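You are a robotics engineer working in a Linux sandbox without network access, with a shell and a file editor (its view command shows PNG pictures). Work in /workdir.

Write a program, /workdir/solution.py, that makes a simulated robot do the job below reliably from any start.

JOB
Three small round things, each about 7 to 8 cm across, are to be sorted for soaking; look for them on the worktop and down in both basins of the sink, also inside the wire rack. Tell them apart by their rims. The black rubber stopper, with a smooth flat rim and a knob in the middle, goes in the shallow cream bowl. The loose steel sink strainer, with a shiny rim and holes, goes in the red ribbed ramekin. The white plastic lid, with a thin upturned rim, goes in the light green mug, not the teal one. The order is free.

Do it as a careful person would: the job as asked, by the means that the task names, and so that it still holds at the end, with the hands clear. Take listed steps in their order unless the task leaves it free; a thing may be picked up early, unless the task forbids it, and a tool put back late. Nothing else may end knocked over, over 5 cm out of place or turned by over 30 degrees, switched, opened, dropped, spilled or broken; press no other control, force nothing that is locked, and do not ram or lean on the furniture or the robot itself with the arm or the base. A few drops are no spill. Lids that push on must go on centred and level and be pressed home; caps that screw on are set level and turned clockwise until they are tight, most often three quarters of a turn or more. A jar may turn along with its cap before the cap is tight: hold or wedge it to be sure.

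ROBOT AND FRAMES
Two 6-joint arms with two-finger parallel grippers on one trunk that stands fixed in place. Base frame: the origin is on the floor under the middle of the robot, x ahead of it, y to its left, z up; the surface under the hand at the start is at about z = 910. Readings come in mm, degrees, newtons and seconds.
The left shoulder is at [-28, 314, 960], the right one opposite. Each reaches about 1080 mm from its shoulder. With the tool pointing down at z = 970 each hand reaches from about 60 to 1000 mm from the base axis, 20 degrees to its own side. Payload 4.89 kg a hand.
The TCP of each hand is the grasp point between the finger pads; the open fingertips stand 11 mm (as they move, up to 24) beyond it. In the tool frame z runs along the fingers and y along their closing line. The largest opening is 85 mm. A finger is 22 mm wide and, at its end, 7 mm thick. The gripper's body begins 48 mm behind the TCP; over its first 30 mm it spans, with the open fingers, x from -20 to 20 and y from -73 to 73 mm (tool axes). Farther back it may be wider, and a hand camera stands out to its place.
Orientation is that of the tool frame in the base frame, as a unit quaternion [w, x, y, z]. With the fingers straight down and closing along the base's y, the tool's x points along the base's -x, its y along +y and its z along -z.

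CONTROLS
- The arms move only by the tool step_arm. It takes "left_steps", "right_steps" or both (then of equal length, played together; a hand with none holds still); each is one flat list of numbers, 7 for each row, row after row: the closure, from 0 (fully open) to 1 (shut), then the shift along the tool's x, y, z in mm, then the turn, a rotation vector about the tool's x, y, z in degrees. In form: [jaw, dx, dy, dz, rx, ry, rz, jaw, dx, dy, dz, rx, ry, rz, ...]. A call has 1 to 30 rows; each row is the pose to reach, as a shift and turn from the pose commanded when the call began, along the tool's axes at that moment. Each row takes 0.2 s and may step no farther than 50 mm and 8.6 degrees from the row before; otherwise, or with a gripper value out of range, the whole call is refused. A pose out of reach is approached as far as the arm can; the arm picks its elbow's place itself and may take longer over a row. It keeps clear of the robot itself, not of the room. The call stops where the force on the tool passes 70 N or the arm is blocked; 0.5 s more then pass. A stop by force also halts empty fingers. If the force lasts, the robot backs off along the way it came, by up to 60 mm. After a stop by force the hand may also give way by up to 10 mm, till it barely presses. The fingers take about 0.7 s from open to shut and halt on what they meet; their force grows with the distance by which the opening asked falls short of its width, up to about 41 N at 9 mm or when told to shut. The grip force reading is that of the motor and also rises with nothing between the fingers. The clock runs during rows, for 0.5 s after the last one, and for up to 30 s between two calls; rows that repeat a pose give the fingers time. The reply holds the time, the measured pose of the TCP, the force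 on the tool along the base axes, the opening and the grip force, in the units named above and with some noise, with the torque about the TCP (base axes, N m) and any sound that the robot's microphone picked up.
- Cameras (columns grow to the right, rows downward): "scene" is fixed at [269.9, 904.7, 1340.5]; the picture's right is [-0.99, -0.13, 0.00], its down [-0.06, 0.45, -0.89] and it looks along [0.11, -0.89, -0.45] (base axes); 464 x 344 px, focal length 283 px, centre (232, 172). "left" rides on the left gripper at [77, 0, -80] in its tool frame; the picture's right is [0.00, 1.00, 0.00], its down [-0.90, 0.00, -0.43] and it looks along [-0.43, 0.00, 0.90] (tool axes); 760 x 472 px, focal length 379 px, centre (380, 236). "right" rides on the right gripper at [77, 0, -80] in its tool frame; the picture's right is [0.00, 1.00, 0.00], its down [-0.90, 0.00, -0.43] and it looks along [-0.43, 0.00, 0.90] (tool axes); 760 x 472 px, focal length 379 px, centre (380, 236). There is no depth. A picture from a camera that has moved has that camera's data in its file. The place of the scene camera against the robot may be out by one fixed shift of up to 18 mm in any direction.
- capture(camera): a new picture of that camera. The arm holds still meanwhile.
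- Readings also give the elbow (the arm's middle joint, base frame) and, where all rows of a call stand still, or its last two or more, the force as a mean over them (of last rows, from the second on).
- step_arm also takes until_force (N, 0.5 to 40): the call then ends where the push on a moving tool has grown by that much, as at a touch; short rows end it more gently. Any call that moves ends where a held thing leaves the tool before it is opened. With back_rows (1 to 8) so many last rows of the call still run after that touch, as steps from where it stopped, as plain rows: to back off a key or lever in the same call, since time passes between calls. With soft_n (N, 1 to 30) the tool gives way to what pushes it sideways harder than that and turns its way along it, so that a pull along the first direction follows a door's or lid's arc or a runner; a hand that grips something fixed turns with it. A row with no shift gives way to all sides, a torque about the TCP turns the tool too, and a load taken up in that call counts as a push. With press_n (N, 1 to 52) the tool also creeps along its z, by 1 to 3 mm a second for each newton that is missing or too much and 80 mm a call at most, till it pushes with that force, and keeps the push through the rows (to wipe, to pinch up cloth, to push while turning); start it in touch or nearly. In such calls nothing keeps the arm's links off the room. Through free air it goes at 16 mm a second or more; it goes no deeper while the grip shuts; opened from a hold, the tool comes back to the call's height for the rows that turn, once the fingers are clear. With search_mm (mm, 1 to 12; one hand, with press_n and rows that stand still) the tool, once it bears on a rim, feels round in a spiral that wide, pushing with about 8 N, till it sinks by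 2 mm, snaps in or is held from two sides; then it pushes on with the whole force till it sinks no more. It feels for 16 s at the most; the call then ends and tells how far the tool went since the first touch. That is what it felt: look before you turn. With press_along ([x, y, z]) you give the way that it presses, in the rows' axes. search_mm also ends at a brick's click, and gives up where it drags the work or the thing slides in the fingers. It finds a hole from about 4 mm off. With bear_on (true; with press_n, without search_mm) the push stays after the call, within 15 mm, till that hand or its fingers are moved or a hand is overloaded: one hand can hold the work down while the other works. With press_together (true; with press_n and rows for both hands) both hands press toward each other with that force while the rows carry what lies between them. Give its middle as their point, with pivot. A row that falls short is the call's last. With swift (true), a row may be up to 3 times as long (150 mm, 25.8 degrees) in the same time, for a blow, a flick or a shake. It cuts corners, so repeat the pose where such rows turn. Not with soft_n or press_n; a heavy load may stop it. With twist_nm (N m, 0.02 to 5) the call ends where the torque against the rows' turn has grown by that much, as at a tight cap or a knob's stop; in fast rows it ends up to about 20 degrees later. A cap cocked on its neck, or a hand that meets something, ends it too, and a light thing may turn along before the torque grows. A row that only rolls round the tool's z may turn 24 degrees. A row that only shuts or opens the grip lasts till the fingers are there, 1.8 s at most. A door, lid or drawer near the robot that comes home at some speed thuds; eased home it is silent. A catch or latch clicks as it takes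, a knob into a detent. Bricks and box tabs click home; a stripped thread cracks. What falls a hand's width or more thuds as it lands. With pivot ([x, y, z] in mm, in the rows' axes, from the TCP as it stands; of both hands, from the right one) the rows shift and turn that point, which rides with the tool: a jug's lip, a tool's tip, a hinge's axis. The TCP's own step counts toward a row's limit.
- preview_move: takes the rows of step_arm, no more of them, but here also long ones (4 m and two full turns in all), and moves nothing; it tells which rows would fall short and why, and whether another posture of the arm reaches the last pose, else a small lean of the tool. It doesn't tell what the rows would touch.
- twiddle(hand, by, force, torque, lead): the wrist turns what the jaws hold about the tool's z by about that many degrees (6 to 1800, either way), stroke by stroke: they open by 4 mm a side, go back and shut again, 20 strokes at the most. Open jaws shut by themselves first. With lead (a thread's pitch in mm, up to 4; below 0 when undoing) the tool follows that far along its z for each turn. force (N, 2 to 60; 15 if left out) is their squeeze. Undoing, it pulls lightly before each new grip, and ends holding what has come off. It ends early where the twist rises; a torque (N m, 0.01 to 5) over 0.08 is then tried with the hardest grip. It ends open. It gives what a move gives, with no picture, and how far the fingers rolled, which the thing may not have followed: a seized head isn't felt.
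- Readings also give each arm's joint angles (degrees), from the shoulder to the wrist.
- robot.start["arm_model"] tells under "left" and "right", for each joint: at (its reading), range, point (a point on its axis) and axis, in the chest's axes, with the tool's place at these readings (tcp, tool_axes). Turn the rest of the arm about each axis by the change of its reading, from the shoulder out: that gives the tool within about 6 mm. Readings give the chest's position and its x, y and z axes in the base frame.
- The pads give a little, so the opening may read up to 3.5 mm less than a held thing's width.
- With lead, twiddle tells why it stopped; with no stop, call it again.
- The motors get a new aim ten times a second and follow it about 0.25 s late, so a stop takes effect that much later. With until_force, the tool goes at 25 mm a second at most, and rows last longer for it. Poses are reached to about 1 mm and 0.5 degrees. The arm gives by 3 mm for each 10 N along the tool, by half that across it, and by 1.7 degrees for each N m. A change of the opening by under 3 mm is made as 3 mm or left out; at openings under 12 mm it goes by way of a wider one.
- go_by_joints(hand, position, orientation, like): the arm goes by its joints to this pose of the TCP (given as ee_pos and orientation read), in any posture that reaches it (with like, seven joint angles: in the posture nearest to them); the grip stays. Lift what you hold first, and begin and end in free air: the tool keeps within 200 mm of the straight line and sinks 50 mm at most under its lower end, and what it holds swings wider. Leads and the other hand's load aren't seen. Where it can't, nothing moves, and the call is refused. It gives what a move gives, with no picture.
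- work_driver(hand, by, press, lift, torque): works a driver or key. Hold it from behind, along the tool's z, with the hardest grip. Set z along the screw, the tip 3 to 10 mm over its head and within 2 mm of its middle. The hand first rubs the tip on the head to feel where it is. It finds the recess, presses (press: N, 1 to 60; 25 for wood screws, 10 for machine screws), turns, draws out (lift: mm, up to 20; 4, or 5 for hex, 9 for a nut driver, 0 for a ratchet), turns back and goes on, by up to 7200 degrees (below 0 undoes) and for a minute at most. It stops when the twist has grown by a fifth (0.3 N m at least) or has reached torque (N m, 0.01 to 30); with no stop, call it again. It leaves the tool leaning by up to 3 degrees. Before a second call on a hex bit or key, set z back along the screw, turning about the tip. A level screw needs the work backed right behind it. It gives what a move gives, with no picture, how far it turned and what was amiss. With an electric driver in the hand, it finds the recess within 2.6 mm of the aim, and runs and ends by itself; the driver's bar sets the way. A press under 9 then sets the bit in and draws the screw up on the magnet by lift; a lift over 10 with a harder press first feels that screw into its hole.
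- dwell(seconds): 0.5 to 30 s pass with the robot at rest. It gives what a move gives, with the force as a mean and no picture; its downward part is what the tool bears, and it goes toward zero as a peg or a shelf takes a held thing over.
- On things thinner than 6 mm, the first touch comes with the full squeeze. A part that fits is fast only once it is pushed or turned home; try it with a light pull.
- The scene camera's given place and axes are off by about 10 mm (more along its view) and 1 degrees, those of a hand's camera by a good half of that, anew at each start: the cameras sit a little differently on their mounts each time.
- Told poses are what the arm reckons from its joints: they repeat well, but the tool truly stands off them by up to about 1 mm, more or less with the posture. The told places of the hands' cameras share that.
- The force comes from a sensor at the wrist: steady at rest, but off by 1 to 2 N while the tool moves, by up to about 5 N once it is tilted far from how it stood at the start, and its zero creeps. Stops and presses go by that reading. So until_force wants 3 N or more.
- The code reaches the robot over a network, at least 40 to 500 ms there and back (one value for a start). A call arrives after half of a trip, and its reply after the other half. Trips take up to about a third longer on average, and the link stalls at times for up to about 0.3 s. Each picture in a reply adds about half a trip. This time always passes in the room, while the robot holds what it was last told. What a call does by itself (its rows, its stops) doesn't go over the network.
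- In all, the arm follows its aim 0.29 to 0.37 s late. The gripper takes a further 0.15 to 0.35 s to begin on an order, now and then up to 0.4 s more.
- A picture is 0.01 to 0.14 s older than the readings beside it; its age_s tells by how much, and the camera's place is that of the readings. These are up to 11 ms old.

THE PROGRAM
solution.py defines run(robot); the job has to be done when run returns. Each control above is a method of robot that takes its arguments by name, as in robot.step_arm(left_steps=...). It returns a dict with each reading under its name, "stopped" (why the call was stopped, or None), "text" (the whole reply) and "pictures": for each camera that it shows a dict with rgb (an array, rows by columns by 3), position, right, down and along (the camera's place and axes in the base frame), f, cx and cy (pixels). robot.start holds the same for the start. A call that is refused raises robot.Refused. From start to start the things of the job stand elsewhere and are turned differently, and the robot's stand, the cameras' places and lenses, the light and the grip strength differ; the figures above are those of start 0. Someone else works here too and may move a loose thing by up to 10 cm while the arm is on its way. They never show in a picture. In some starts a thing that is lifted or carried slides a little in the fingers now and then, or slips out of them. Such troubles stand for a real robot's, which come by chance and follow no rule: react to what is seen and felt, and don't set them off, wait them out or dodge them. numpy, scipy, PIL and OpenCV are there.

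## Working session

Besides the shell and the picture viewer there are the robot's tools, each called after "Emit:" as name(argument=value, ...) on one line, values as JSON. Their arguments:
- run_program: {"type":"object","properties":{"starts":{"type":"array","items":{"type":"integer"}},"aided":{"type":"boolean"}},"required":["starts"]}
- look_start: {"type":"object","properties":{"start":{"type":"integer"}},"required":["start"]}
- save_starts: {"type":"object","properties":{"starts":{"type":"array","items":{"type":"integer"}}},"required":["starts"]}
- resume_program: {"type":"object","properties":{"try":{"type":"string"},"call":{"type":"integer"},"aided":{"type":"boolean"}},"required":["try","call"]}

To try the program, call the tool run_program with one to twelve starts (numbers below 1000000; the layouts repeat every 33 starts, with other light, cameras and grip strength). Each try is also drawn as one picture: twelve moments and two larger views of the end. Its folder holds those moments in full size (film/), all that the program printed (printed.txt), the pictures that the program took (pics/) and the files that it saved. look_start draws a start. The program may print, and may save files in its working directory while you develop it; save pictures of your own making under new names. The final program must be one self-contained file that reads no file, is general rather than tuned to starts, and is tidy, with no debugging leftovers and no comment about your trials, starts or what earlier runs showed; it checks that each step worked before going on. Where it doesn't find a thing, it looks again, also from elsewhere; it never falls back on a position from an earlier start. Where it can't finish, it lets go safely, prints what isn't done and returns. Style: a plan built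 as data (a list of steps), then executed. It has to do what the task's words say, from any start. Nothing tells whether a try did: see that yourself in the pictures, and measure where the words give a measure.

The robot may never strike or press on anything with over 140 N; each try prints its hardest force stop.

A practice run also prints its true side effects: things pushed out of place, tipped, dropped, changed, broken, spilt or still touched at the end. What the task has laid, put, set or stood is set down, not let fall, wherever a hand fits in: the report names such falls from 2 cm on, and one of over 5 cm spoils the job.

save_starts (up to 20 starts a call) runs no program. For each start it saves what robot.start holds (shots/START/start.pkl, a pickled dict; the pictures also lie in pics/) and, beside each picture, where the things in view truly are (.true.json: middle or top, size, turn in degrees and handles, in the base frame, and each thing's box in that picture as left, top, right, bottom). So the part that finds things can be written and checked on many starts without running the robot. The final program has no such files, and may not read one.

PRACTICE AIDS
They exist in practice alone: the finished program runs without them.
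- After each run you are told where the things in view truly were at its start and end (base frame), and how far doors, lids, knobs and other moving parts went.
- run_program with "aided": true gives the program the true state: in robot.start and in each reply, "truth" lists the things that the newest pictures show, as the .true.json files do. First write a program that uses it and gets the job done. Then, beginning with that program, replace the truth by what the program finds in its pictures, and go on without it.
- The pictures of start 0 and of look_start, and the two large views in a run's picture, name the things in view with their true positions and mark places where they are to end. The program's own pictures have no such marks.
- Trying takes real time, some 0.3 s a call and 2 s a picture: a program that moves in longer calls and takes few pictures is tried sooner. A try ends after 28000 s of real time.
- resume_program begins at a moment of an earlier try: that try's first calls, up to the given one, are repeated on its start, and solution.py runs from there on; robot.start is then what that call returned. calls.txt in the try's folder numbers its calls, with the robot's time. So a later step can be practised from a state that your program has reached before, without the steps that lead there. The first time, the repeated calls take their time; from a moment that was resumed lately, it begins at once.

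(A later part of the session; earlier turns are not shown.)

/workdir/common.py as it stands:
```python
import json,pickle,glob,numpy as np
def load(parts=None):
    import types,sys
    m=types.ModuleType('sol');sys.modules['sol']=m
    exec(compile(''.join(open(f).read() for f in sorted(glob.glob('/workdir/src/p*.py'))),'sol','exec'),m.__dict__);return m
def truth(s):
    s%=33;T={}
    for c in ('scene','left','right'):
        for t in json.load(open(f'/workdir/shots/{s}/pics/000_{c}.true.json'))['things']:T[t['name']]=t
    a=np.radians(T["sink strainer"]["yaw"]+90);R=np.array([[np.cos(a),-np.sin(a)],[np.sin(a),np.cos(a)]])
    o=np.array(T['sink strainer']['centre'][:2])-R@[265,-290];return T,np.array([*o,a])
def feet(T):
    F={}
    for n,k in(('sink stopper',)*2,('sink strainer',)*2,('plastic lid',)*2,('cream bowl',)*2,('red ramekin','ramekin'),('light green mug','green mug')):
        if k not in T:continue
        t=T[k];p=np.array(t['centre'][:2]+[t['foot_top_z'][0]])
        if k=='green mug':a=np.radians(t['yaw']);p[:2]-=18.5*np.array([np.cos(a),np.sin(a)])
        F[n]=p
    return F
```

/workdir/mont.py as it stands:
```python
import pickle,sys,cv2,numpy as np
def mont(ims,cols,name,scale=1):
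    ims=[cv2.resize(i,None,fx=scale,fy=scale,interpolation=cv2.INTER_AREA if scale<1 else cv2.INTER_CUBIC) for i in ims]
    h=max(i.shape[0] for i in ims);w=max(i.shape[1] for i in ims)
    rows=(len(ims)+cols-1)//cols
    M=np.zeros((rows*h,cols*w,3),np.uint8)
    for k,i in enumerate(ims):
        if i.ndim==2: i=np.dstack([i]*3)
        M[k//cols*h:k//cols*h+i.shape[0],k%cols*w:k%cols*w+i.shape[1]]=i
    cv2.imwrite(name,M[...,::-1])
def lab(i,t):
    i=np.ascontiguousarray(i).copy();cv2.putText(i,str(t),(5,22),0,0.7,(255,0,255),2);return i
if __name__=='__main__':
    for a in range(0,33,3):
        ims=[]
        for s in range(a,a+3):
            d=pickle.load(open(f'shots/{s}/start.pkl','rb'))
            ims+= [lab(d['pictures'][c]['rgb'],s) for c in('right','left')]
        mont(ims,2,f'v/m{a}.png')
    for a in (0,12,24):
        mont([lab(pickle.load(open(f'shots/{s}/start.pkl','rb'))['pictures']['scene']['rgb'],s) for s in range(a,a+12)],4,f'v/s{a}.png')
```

View /workdir/v/a.png

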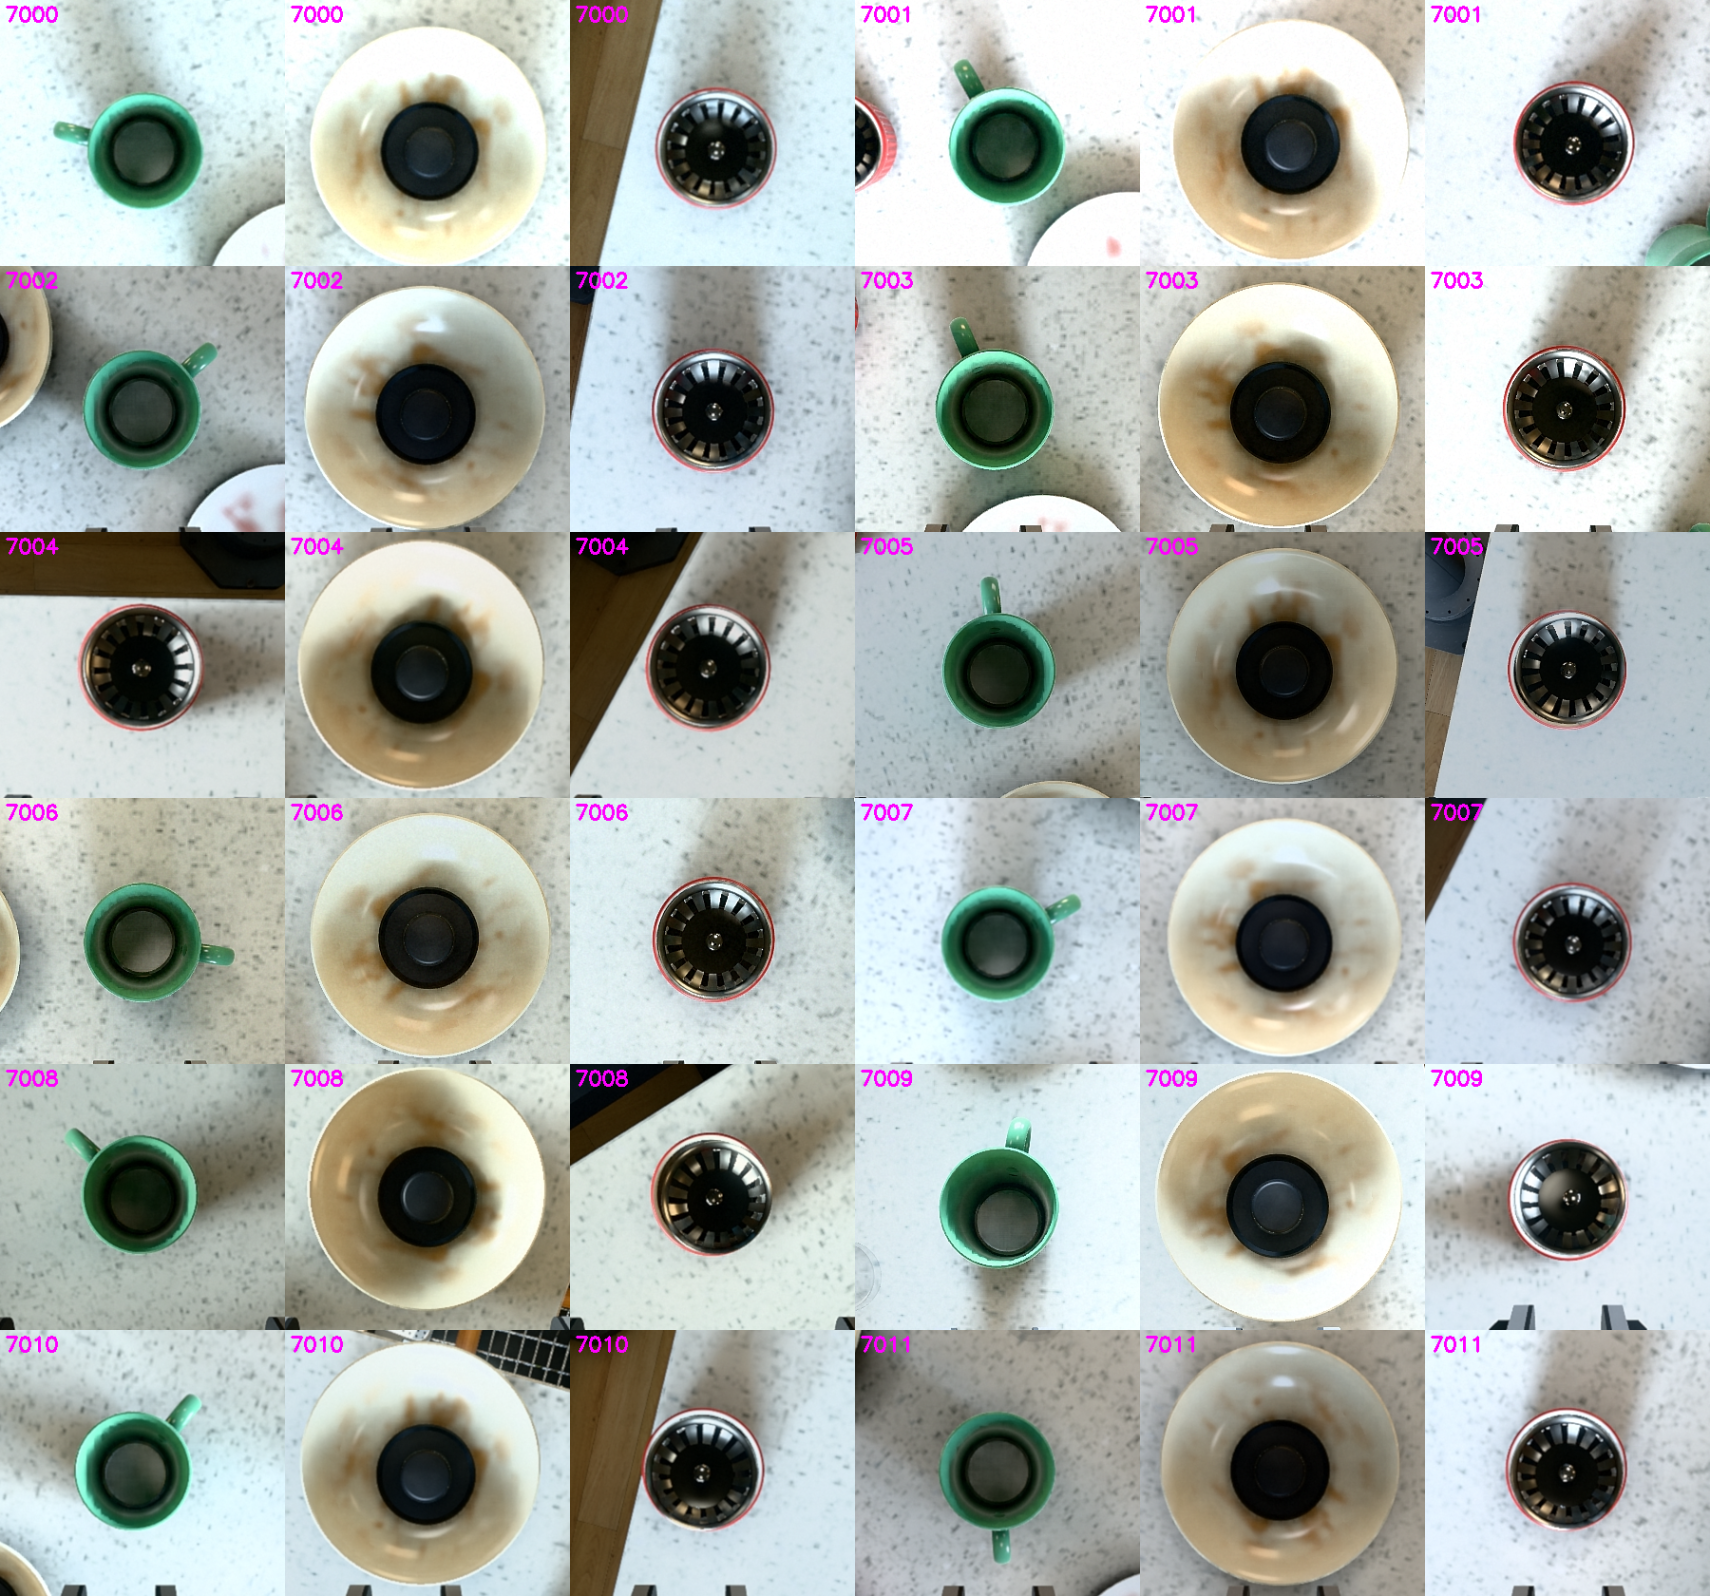

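View /workdir/runs/041_start7004/film.png

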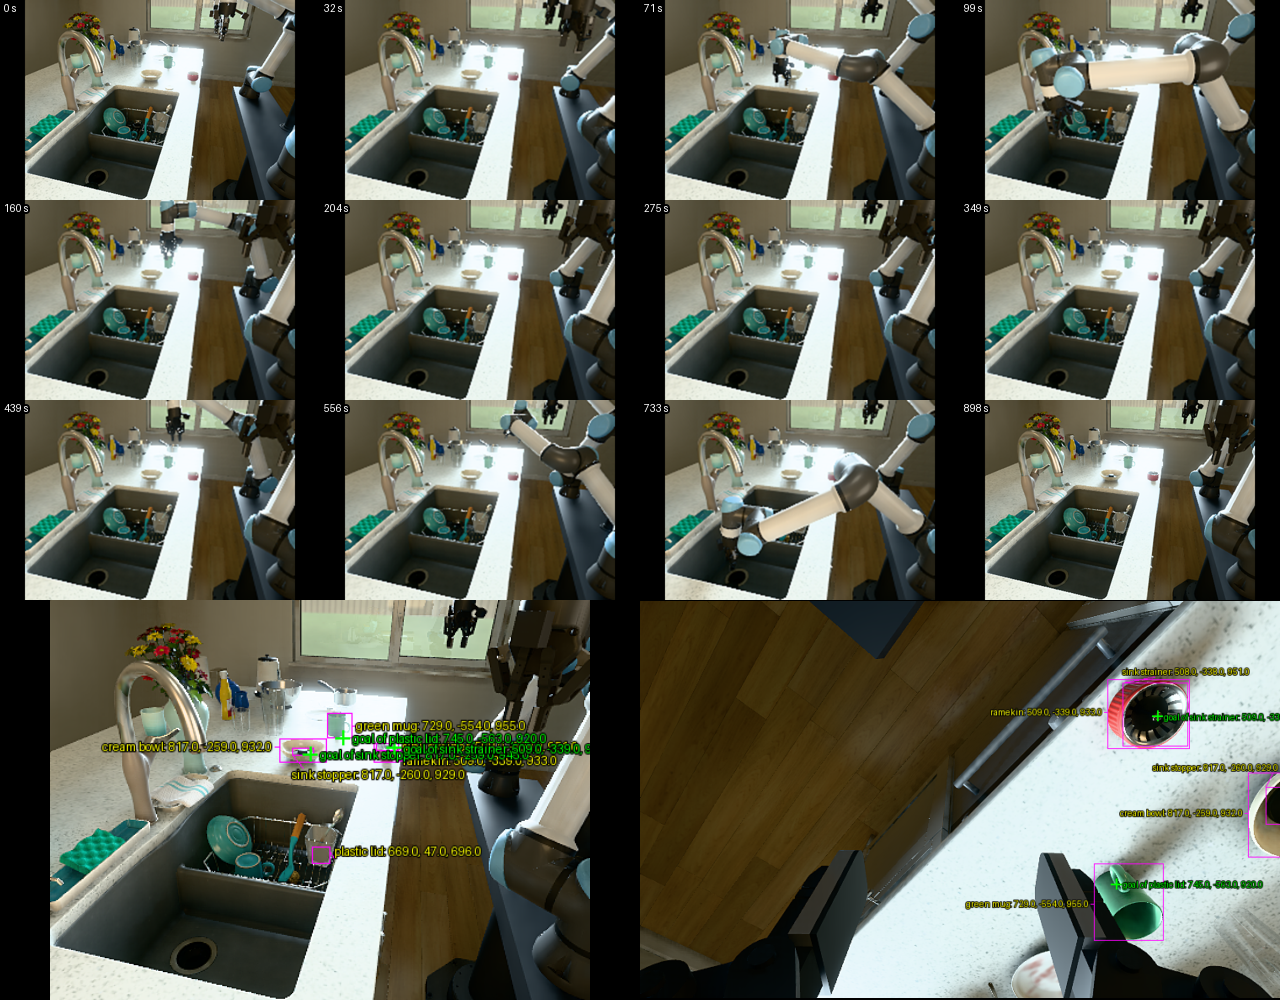

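```bash
cd /workdir && cat pv.py; cat src/p4*.py src/p5*.py; python3 pv.py 041_start7004 10:22
```

```text
import sys,glob,cv2,numpy as np
from PIL import Image
from mont import *
P=sorted(glob.glob(f'runs/{sys.argv[1]}/pics/*.png'))[3:]
P=[P[i] for i in eval('np.r_['+sys.argv[2]+']') if i<len(P)];n=len(P);cols=5 if n>16 else 4 if n>6 else 3 if n>4 else 2
mont([lab(np.array(Image.open(p).convert('RGB')),p.split('/')[-1][:-4]) for p in P],cols,'v/a.png',min(1,1750/760/cols))
# ---------------------------------------------------------------- choosing how to reach

@dataclass
class Reach:
    """A tool pose at a thing or a dish, and the straight way out from it."""
    cost: float
    tcp: np.ndarray
    axes: np.ndarray
    way_out: np.ndarray


def orientations(side_lean, step=15):
    angles = np.array(list(itertools.product(range(0, 360, step), range(-45, 46, 5),
                                             range(-side_lean, side_lean + 1, 5))), float)
    return tool_axes(angles)


def lean_of(axes):
    return np.degrees(np.arccos(np.clip(-axes[..., 2, 2], -1, 1)))


def tips_drop(axes, gap):
    """How far the fingertips' lowest corner lies below their middle."""
    return 11 * abs(axes[..., 2, 0]) + (gap / 2 + 7.5) * abs(axes[..., 2, 1])


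def grip_tcp(thing, foot, axes):
    """The TCP that has the pads on the thing, with the fingertips just clear of what is below."""
    rise = thing.grip_z - thing.tips_z - tips_drop(axes, thing.opening)
    slope = axes[..., 2, 0]
    across = np.sign(slope) * (np.clip(rise / np.maximum(abs(slope), 1e-6), -11, 11) - 11) / 2
    if thing.off_centre:
        across = np.where(slope > 0.01, -1, 1) * thing.off_centre
    along = finger_reach(thing.width) + (rise - across * slope) / axes[..., 2, 2]
    return foot + thing.grip_z * UP - across[..., None] * axes[..., 0] - along[..., None] * axes[..., 2]


def release_tcp(hold, seat, axes, narrow):
    """The TCP that has the held thing on its seat, or the fingertips just over a narrow mouth."""
    thing, upright = hold.thing, axes @ hold.axes[:, 2]
    tcp = seat + thing.height / 2 * (UP - upright) - axes @ hold.foot
    if narrow:
        tips = finger_reach(thing.width) * -axes[..., 2, 2] + tips_drop(axes, thing.width)
        tcp[..., 2] = seat[2] + tips + 2
    return tcp


def reach_costs(arm, room, tcp, axes, way_out, gap, hold=None):
    """A cost for each pose with its way out: upright and roomy is best; inf if it can't be."""
    shares = np.array([0, 0.15, 0.3, 0.5, 0.75, 1])
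    way = tcp[:, None] + shares[:, None] * way_out[:, None]
    postures, allowed = arm.solve(way, np.repeat(axes[:, None], len(shares), 1))
    costs = np.full(len(tcp), np.inf)
    usable = np.flatnonzero(allowed.all(1) & (np.ptp(postures[..., 5], axis=1) < 1))
    usable = usable[arm.clearance(postures[usable, 0], room, gap) > -3]
    for part in np.array_split(usable, len(usable) // 100 + 1) if len(usable) else []:
        free = arm.clearance(postures[part].reshape(-1, 6), room, gap).reshape(len(part), -1)
        outer = arm.clearance(postures[part, -1], room, gap, hold)
        least, pose = free.min(1), np.degrees(postures[part, 0])
        cost = (lean_of(axes[part]) + 5 * np.maximum(12 - least, 0) + np.maximum(25 - outer, 0)
                + 0.04 * abs(pose[:, 5]) + 0.5 * np.maximum(25 - (pose[:, 2] - pose[:, 1]), 0))
        costs[part] = np.where((least > -3) & (outer > 3), cost, np.inf)
    return costs


def grip_options(arm, room, thing, foot, axes):
    tcp = grip_tcp(thing, foot, axes)
    way_out = -axes[..., 2] * (90 if foot[2] > WORKTOP - 20 else 140)
    costs = reach_costs(arm, room, tcp, axes, way_out, thing.opening)
    for missed_tcp, missed_axes in arm.misses:
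        costs += 40 * (norm(tcp - missed_tcp) < 15) * (np.sum(axes * missed_axes, (1, 2)) > 2.75)
    return costs, tcp, way_out


def release_costs(arm, room, thing, seat, narrow, axes):
    """For each way to grip, the cost of the best release at the seat that it allows."""
    tcp = grip_tcp(thing, seat, axes)
    costs = reach_costs(arm, room, tcp + 2 * narrow * UP, axes, 90 * UP + 0 * tcp, thing.opening)
    usable = np.isfinite(costs)
    if not usable.any():
        return costs
    off_level = np.degrees(np.arccos(np.clip(axes[:, 2] @ axes[usable, 2].T, -1, 1)))
    return np.where(off_level <= thing.slack, costs[usable] + 0.8 * off_level, np.inf).min(1)


def plan_grip(arm, room, thing, foot, seat, narrow, keep=None):
    """The best grip that also lets the thing be put on the seat; keep is a favoured one."""
    axes = orientations(thing.side_lean)
    costs, tcp, way_out = grip_options(arm, room, thing, foot, axes)
    if np.isfinite(costs).any():
        costs = costs + release_costs(arm, room, thing, seat, narrow, axes)
    favour = 0 if keep is None else 8 * np.all(abs(axes - keep) < 1e-6, (1, 2))
    best = np.argmin(costs - favour)
    return Reach(costs[best], tcp[best], axes[best], way_out[best])


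def plan_release(arm, room, seat, narrow):
    """The best pose in which to let go of the held thing."""
    hold = arm.hold
    axes = np.concatenate([orientations(hold.thing.side_lean), arm.axes[None]])
    off_level = np.degrees(np.arccos(np.clip(axes[:, 2] @ hold.axes[:, 2], -1, 1)))
    axes, off_level = (values[off_level <= hold.thing.slack] for values in (axes, off_level))
    tcp = release_tcp(hold, seat, axes, narrow)
    costs = reach_costs(arm, room, tcp, axes, 90 * UP + 0 * tcp, hold.thing.opening, hold)
    spin = np.degrees(abs(arm.solve(tcp, axes)[0][:, 5] - arm.posture[5]))
    costs = costs + 1.5 * off_level + 0.08 * spin
    best = np.argmin(costs)
    if costs[best] == np.inf:
        raise NoWay(f"the {arm.name} hand cannot put the {hold.thing.name} there")
    return Reach(costs[best], tcp[best], axes[best], 90 * UP)


def fall_risk(room, feet):
    """How bad it would be if a held thing slipped out over each of these places."""
    local = room.to_sink(feet)
    over_basin = (local[..., 0] > 0) & (local[..., 1] > 30)
    risk = ramp(worktop_inset(local), 65, 20) * np.where(over_basin, 0.3, 1)
    for item, foot in room.places.items():
        risk = np.maximum(risk, 0.6 * ramp(norm((feet - foot)[..., :2]) - item.radius, 45, 0))
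    return risk + 0.12


def carry_vias(arm, goal, room):
    """Postures on the way to the goal that keep a held thing over bare worktop where they can."""
    _, tcp, axes = arm.chain(np.array([arm.posture, goal]))
    start, end = tcp + axes @ arm.hold.foot

    def within_reach(feet):
        share = norm(feet - start) / (norm(feet - start) + norm(feet - end) + 1e-6)
        between = arm.posture + share[:, None] * (goal - arm.posture)
        axes = arm.chain(between)[2]
        postures, usable = arm.solve(feet - axes @ arm.hold.foot, axes)
        usable &= abs(postures - between)[:, 5] < np.pi / 2
        usable &= arm.clearance(postures, room, arm.gap, arm.hold) > room.margin
        return feet[usable], postures[usable]

    stops = np.vstack([start, within_reach(room.to_base(CARRY_SPOTS))[0], end])
    legs = np.linspace(stops[:, None] + 0 * stops, stops + 0 * stops[:, None], 30)
    lengths = norm(legs[-1] - legs[0])
    costs = fall_risk(room, legs).mean(0) * lengths + 15 * (lengths > 0)
    first, second = np.unravel_index(np.argmin(costs[0, :, None] + costs + costs[:, -1]), costs.shape)
    way = stops[[0, first, second, -1]]
    feet = [np.linspace(a, b, int(np.ceil(norm(b - a) / 160)), endpoint=False) for a, b in zip(way, way[1:])]
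    feet = np.vstack(feet)[1:]
    feet = feet[feet[:, 2] > WORKTOP]
    return within_reach(feet)[1] if len(feet) else []


def plan_route(arm, goal, room):
    """Postures that lead to the goal; with a load, by the safer way round if that is free."""
    if arm.hold:
        stops = [arm.posture, *carry_vias(arm, goal, room), goal]
        with contextlib.suppress(NoWay):
            return [via for a, b in zip(stops, stops[1:]) for via in find_route(arm, a, b, room)]
    return find_route(arm, arm.posture, goal, room)


def look_postures(arm, room, target, distance, slant, spin):
    """Postures that show the target above the fingers, best first.

    The view should run along slant (sink frame, per mm of descent), the hand be spun by spin.
    """
    angles = itertools.product(range(0, 360, 15), range(-40, 41, 8), range(-24, 25, 8))
    axes = np.repeat(tool_axes(list(angles)), 3, 0)
    farther = np.tile([0, 0.2, 0.45], len(axes) // 3)
    ray = axes @ [-0.27, 0, 0.963]
    eye = target - ray * (distance * (1 + farther))[:, None]
    postures, allowed = arm.solve(eye - axes @ [77, 0, -80], axes)
    wanted = room.axes @ [slant[0], slant[1], -1]
    costs = np.degrees(np.arccos(np.clip(ray @ wanted / norm(wanted), -1, 1)))
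    costs += 40 * farther + 0.15 * lean_of(axes)
    if spin is None:
        costs += 0.04 * np.degrees(abs(postures[:, 5] - arm.posture[5]) + abs(postures[:, 5]))
    else:
        costs += 0.4 * abs(np.degrees(postures[:, 5]) - spin)
    shares = np.linspace(0, 0.75, 12)[:, None]
    sight = room.furniture_distance(eye[:, None] + shares * (target - eye)[:, None])
    allowed &= np.all(sight > 40 * shares[:, 0], 1)
    order = [i for i in np.argsort(costs) if allowed[i]]
    for first in range(0, len(order), 100):
        some = postures[order[first:first + 100]]
        yield from some[arm.clearance(some, room, arm.gap, arm.hold) > room.margin + 10]


# ---------------------------------------------------------------- moving and looking

class Body:
    """Moves the arms, works the fingers and takes pictures."""
    ROW_MM, ROW_DEGREES, CALL_ROWS = 35.0, 5.5, 28

    def __init__(self, robot):
        self.robot = robot
        self.arms = {name: Arm(name, robot.start) for name in ("right", "left")}
        self.room = Room(list(self.arms.values()))

    def play(self, arm, poses, **options):
        """Go through tool poses, one a row; tell why the arm was stopped, if it was."""
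        for first in range(0, len(poses), self.CALL_ROWS):
            part, rows = poses[first:first + self.CALL_ROWS], []
            for tcp, axes in part + part[-1:] * 2:
                turn = Rotation.from_matrix(arm.axes.T @ axes).as_rotvec(degrees=True)
                rows += [arm.closure, *((tcp - arm.tcp) @ arm.axes), *turn]
            reply = self.robot.step_arm(**{arm.name + "_steps": list(map(float, rows))}, **options)
            arm.read(reply)
            dropped = "left the tool" in str(reply["stopped"])
            if arm.hold and (dropped or arm.gap < arm.hold.thing.squeeze + 3):
                thing, foot = arm.hold.thing, arm.tcp + arm.axes @ arm.hold.foot
                arm.hold = None
                raise Lost(thing, foot, "slipped out of the fingers")
            if dropped:
                raise Trouble(f"what slipped has only now left the {arm.name} hand")
            if reply["stopped"]:
                return reply["stopped"]
        return None

    def go_straight(self, arm, tcp, axes=None, row_mm=ROW_MM, **options):
        turn = np.zeros(3) if axes is None else Rotation.from_matrix(arm.axes.T @ axes).as_rotvec()
        count = int(max(norm(tcp - arm.tcp) / row_mm, np.degrees(norm(turn)) / self.ROW_DEGREES)) + 1
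        poses = [(arm.tcp + t * (tcp - arm.tcp), arm.axes @ Rotation.from_rotvec(t * turn).as_matrix())
                 for t in np.arange(1, count + 1) / count]
        return self.play(arm, poses, **options)

    def feel_towards(self, arm, tcp, axes=None, force=5.0):
        """Go slowly to a place or to the first touch; True if it touched."""
        return bool(self.go_straight(arm, tcp, axes, 5.0, until_force=force))

    def go_round(self, arm, goal):
        """Go to a posture by a free way."""
        start = arm.posture
        poses = [arm.chain(start)[1:]]
        for via in plan_route(arm, goal, self.room):
            _, tcp, axes = arm.chain(np.linspace(start, via, 40))
            turns = Rotation.from_matrix(np.swapaxes(axes[:-1], 1, 2) @ axes[1:]).magnitude()
            rows = 39 * max(norm(np.diff(tcp, axis=0)).max() / self.ROW_MM,
                            np.degrees(turns.max()) / self.ROW_DEGREES)
            poses += zip(*arm.chain(np.linspace(start, via, int(np.ceil(rows)) + 1)[1:])[1:])
            start = via
        stopped = self.play(arm, poses)
        if stopped:
            reached = int(np.argmin([norm(tcp - arm.tcp) for tcp, _ in poses]))
            self.go_straight(arm, *poses[max(reached - 2, 0)])
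            raise Blocked(f"the {arm.name} arm met something: {stopped}")
        if norm(arm.tcp - poses[-1][0]) > 10:
            raise NoWay(f"the {arm.name} arm fell short")

    def go_to(self, arm, tcp, axes):
        self.go_round(arm, arm.solve(tcp, axes)[0])

    def set_gap(self, arm, gap):
        arm.closure = float(np.clip(1 - gap / 85, 0, 1))
        arm.read(self.robot.step_arm(**{arm.name + "_steps": [arm.closure, 0, 0, 0, 0, 0, 0] * 3}))

    def park(self, arm):
        """Fold an arm up at its own side, high over everything."""
        rests = np.radians([[arm.side * bearing, -28, 55, 90, 0, 0] for bearing in range(50, -21, -10)])
        rest = rests[np.argmax(arm.clearance(rests, self.room, arm.gap) > self.room.margin + 10)]
        if norm((arm.posture - rest) * Arm.TRAVEL) > 30:
            self.go_round(arm, rest)

    def make_way_for(self, arm):
        for other in self.arms.values():
            if other is not arm:
                self.park(other)

    def look(self, arm):
        return View(self.robot.capture(camera=arm.name)["pictures"][arm.name], arm)

    def look_at(self, arm, target, distance, slant=(0, 0), spin=None):
        """A view of a place, as nearly in the way asked for as the arm can get."""
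        postures = look_postures(arm, self.room, target, distance, slant, spin)
        for posture in itertools.islice(postures, 0, 12, 3):
            try:
                self.go_round(arm, posture)
            except NoWay:
                continue
            return self.look(arm)
        raise NoWay(f"the {arm.name} camera cannot get a view of that place")
```

View /workdir/v/a.png

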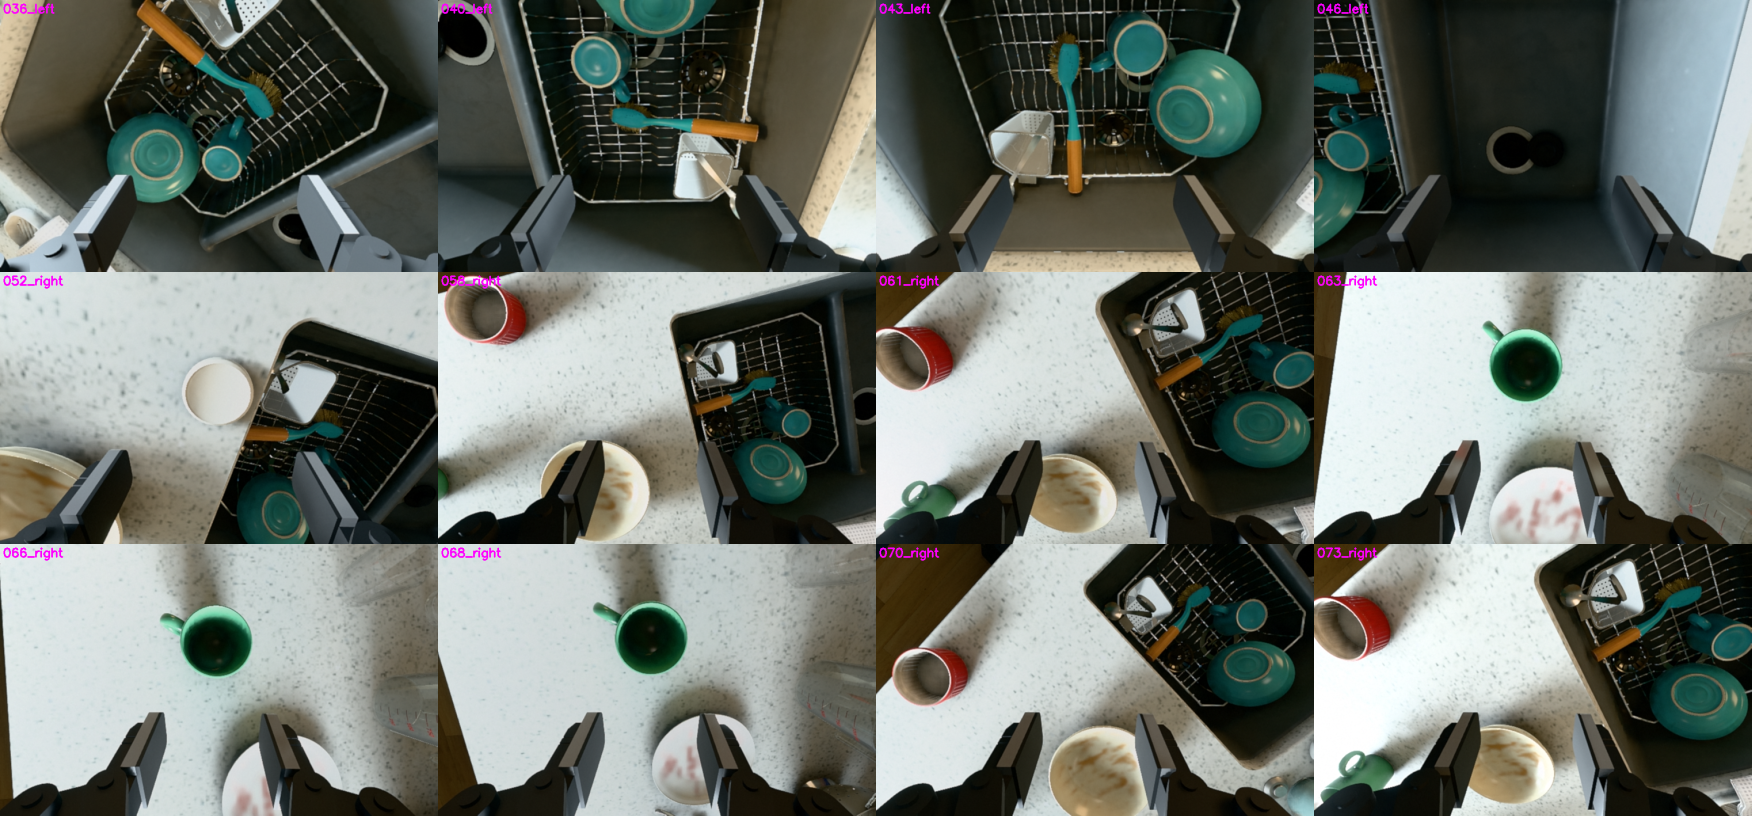

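```bash
cd /workdir && grep -l "slipped" runs/*/printed.txt | wc -l; ls -d runs/*_start* | wc -l; grep -c "" /dev/null; for t in "plastic lid" "sink stopper" "sink strainer"; do echo "$t: $(grep -l "$t slipped" runs/0{19,2[0-6],30,4}*/printed.txt 2>/dev/null | wc -l)"; done; ls -d runs/0{19,2[0-6],30,4}*_start* | wc -l; grep -B6 -A8 "slipped" runs/039_start6085/trace.txt | head -60; cat lg.py
```

```text
52
209
0
plastic lid: 18
sink stopper: 7
sink strainer: 7
107
      pic 23 upturned sink stopper 0.00 None 
[68 t213 cpu0] feel_towards [] left tcp [313.5 954.  672. ] lean 0 gap 60.5 F [0.1, 0.2, 0.2] aim [312.6 953.4 672.2] -> False
[69 t215 cpu0] set_gap [] left tcp [313.6 954.  673. ] lean 0 gap 27.9 F [-0.1, 0.4, 2.9] 
[70 t218 cpu1] take ['sink stopper'] left tcp [313.2 953.3 812.7] lean 0 gap 27.6 F [-0.5, 0.3, -0.8] 
   call 72 STOPPED stopped in row 9 (left hand): the held thing left the tool; the commanded pose is now the measured one 18.0 85.2
[72 t228 cpu0] put_in ['cream bowl'] left tcp [ 712.2  188.3 1037. ] lean 0 gap 18.0 F [-0.6, 0.3, 0.3] -> raised
the sink stopper slipped out of the fingers
[76 t235 cpu2] look_for ['sink stopper']  -> False
      pic 26 cream bowl 1.27 [747.3 160.4 910. ] err [0.3 2.4 0. ] at [  16. -681.  910.] tilt 0
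      inside sink stopper 0.5 truth False
      pic 27 cream bowl 1.38 [747.5 159.9 910. ] err [0.5 1.9 0. ] at [  16. -681.  910.] tilt 0
      inside sink stopper 0.53 truth False
      pic 28 cream bowl 1.20 [747.2 160.1 910. ] err [0.2 2.1 0. ] at [  16. -681.  910.] tilt 0
      inside sink stopper 0.49 truth False
[82 t246 cpu1] lies_in ['sink stopper', 'cream bowl']  -> False
from common import *
import cv2
from mont import *
def loadlog(run,S):
    D=pickle.load(open(sorted(glob.glob(f'/workdir/runs/{run}/log.pkl')or glob.glob(f'/workdir/runs/{run}*/log.pkl'))[0],'rb'))
    A={h:S.Arm(h,D['start']) for h in('left','right')};room=S.Room(list(A.values()));room.set_sink(D['sink']);room.margin=30
    if D['rack'] is not None:room.rack_load=D['rack'].astype(np.float32)
    IT={i.name:i for i in S.SIGNS};V=[]
    for i,e in enumerate(D['log']):
        a=A[e['hand']];a.mount=D['mount'][e['hand']];a.tcp,a.axes,a.gap=e['tcp'],e['axes'],e['gap']
        a.hold=e['hold'] and S.Hold(IT[e['hold'][0]],*e['hold'][1:])
        v=S.View(dict(e['pic'],rgb=cv2.imdecode(e['pic']['rgb'],1)),a);v.e=e;v.index=i;v.T={t['name']:t for t in e['truth'] or []};v.F=feet(v.T);V.append(v)
    for h in A:A[h].white=S.worktop_colour([v for v in V if v.arm.name==h and 'calibrate' in v.e['stack']],room)
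    return V,room,A,D
if __name__=='__main__':
    import sys
    S=load();V,room,A,D=loadlog(sys.argv[1],S)
    idx=eval('np.r_['+sys.argv[2]+']') if len(sys.argv)>2 else range(len(V))
    idx=[i for i in idx if i<len(V)]
    n=len(idx);cols=6 if n>20 else 4 if n>6 else 3 if n>4 else 2
    mont([lab(V[i].rgb,f"{i} {[s for s in V[i].e['stack'] if s not in('look_at','g','take_views','<genexpr>','spot','look_again')][0]}") for i in idx],cols,'v/a.png',min(1,1750/760/cols))
```

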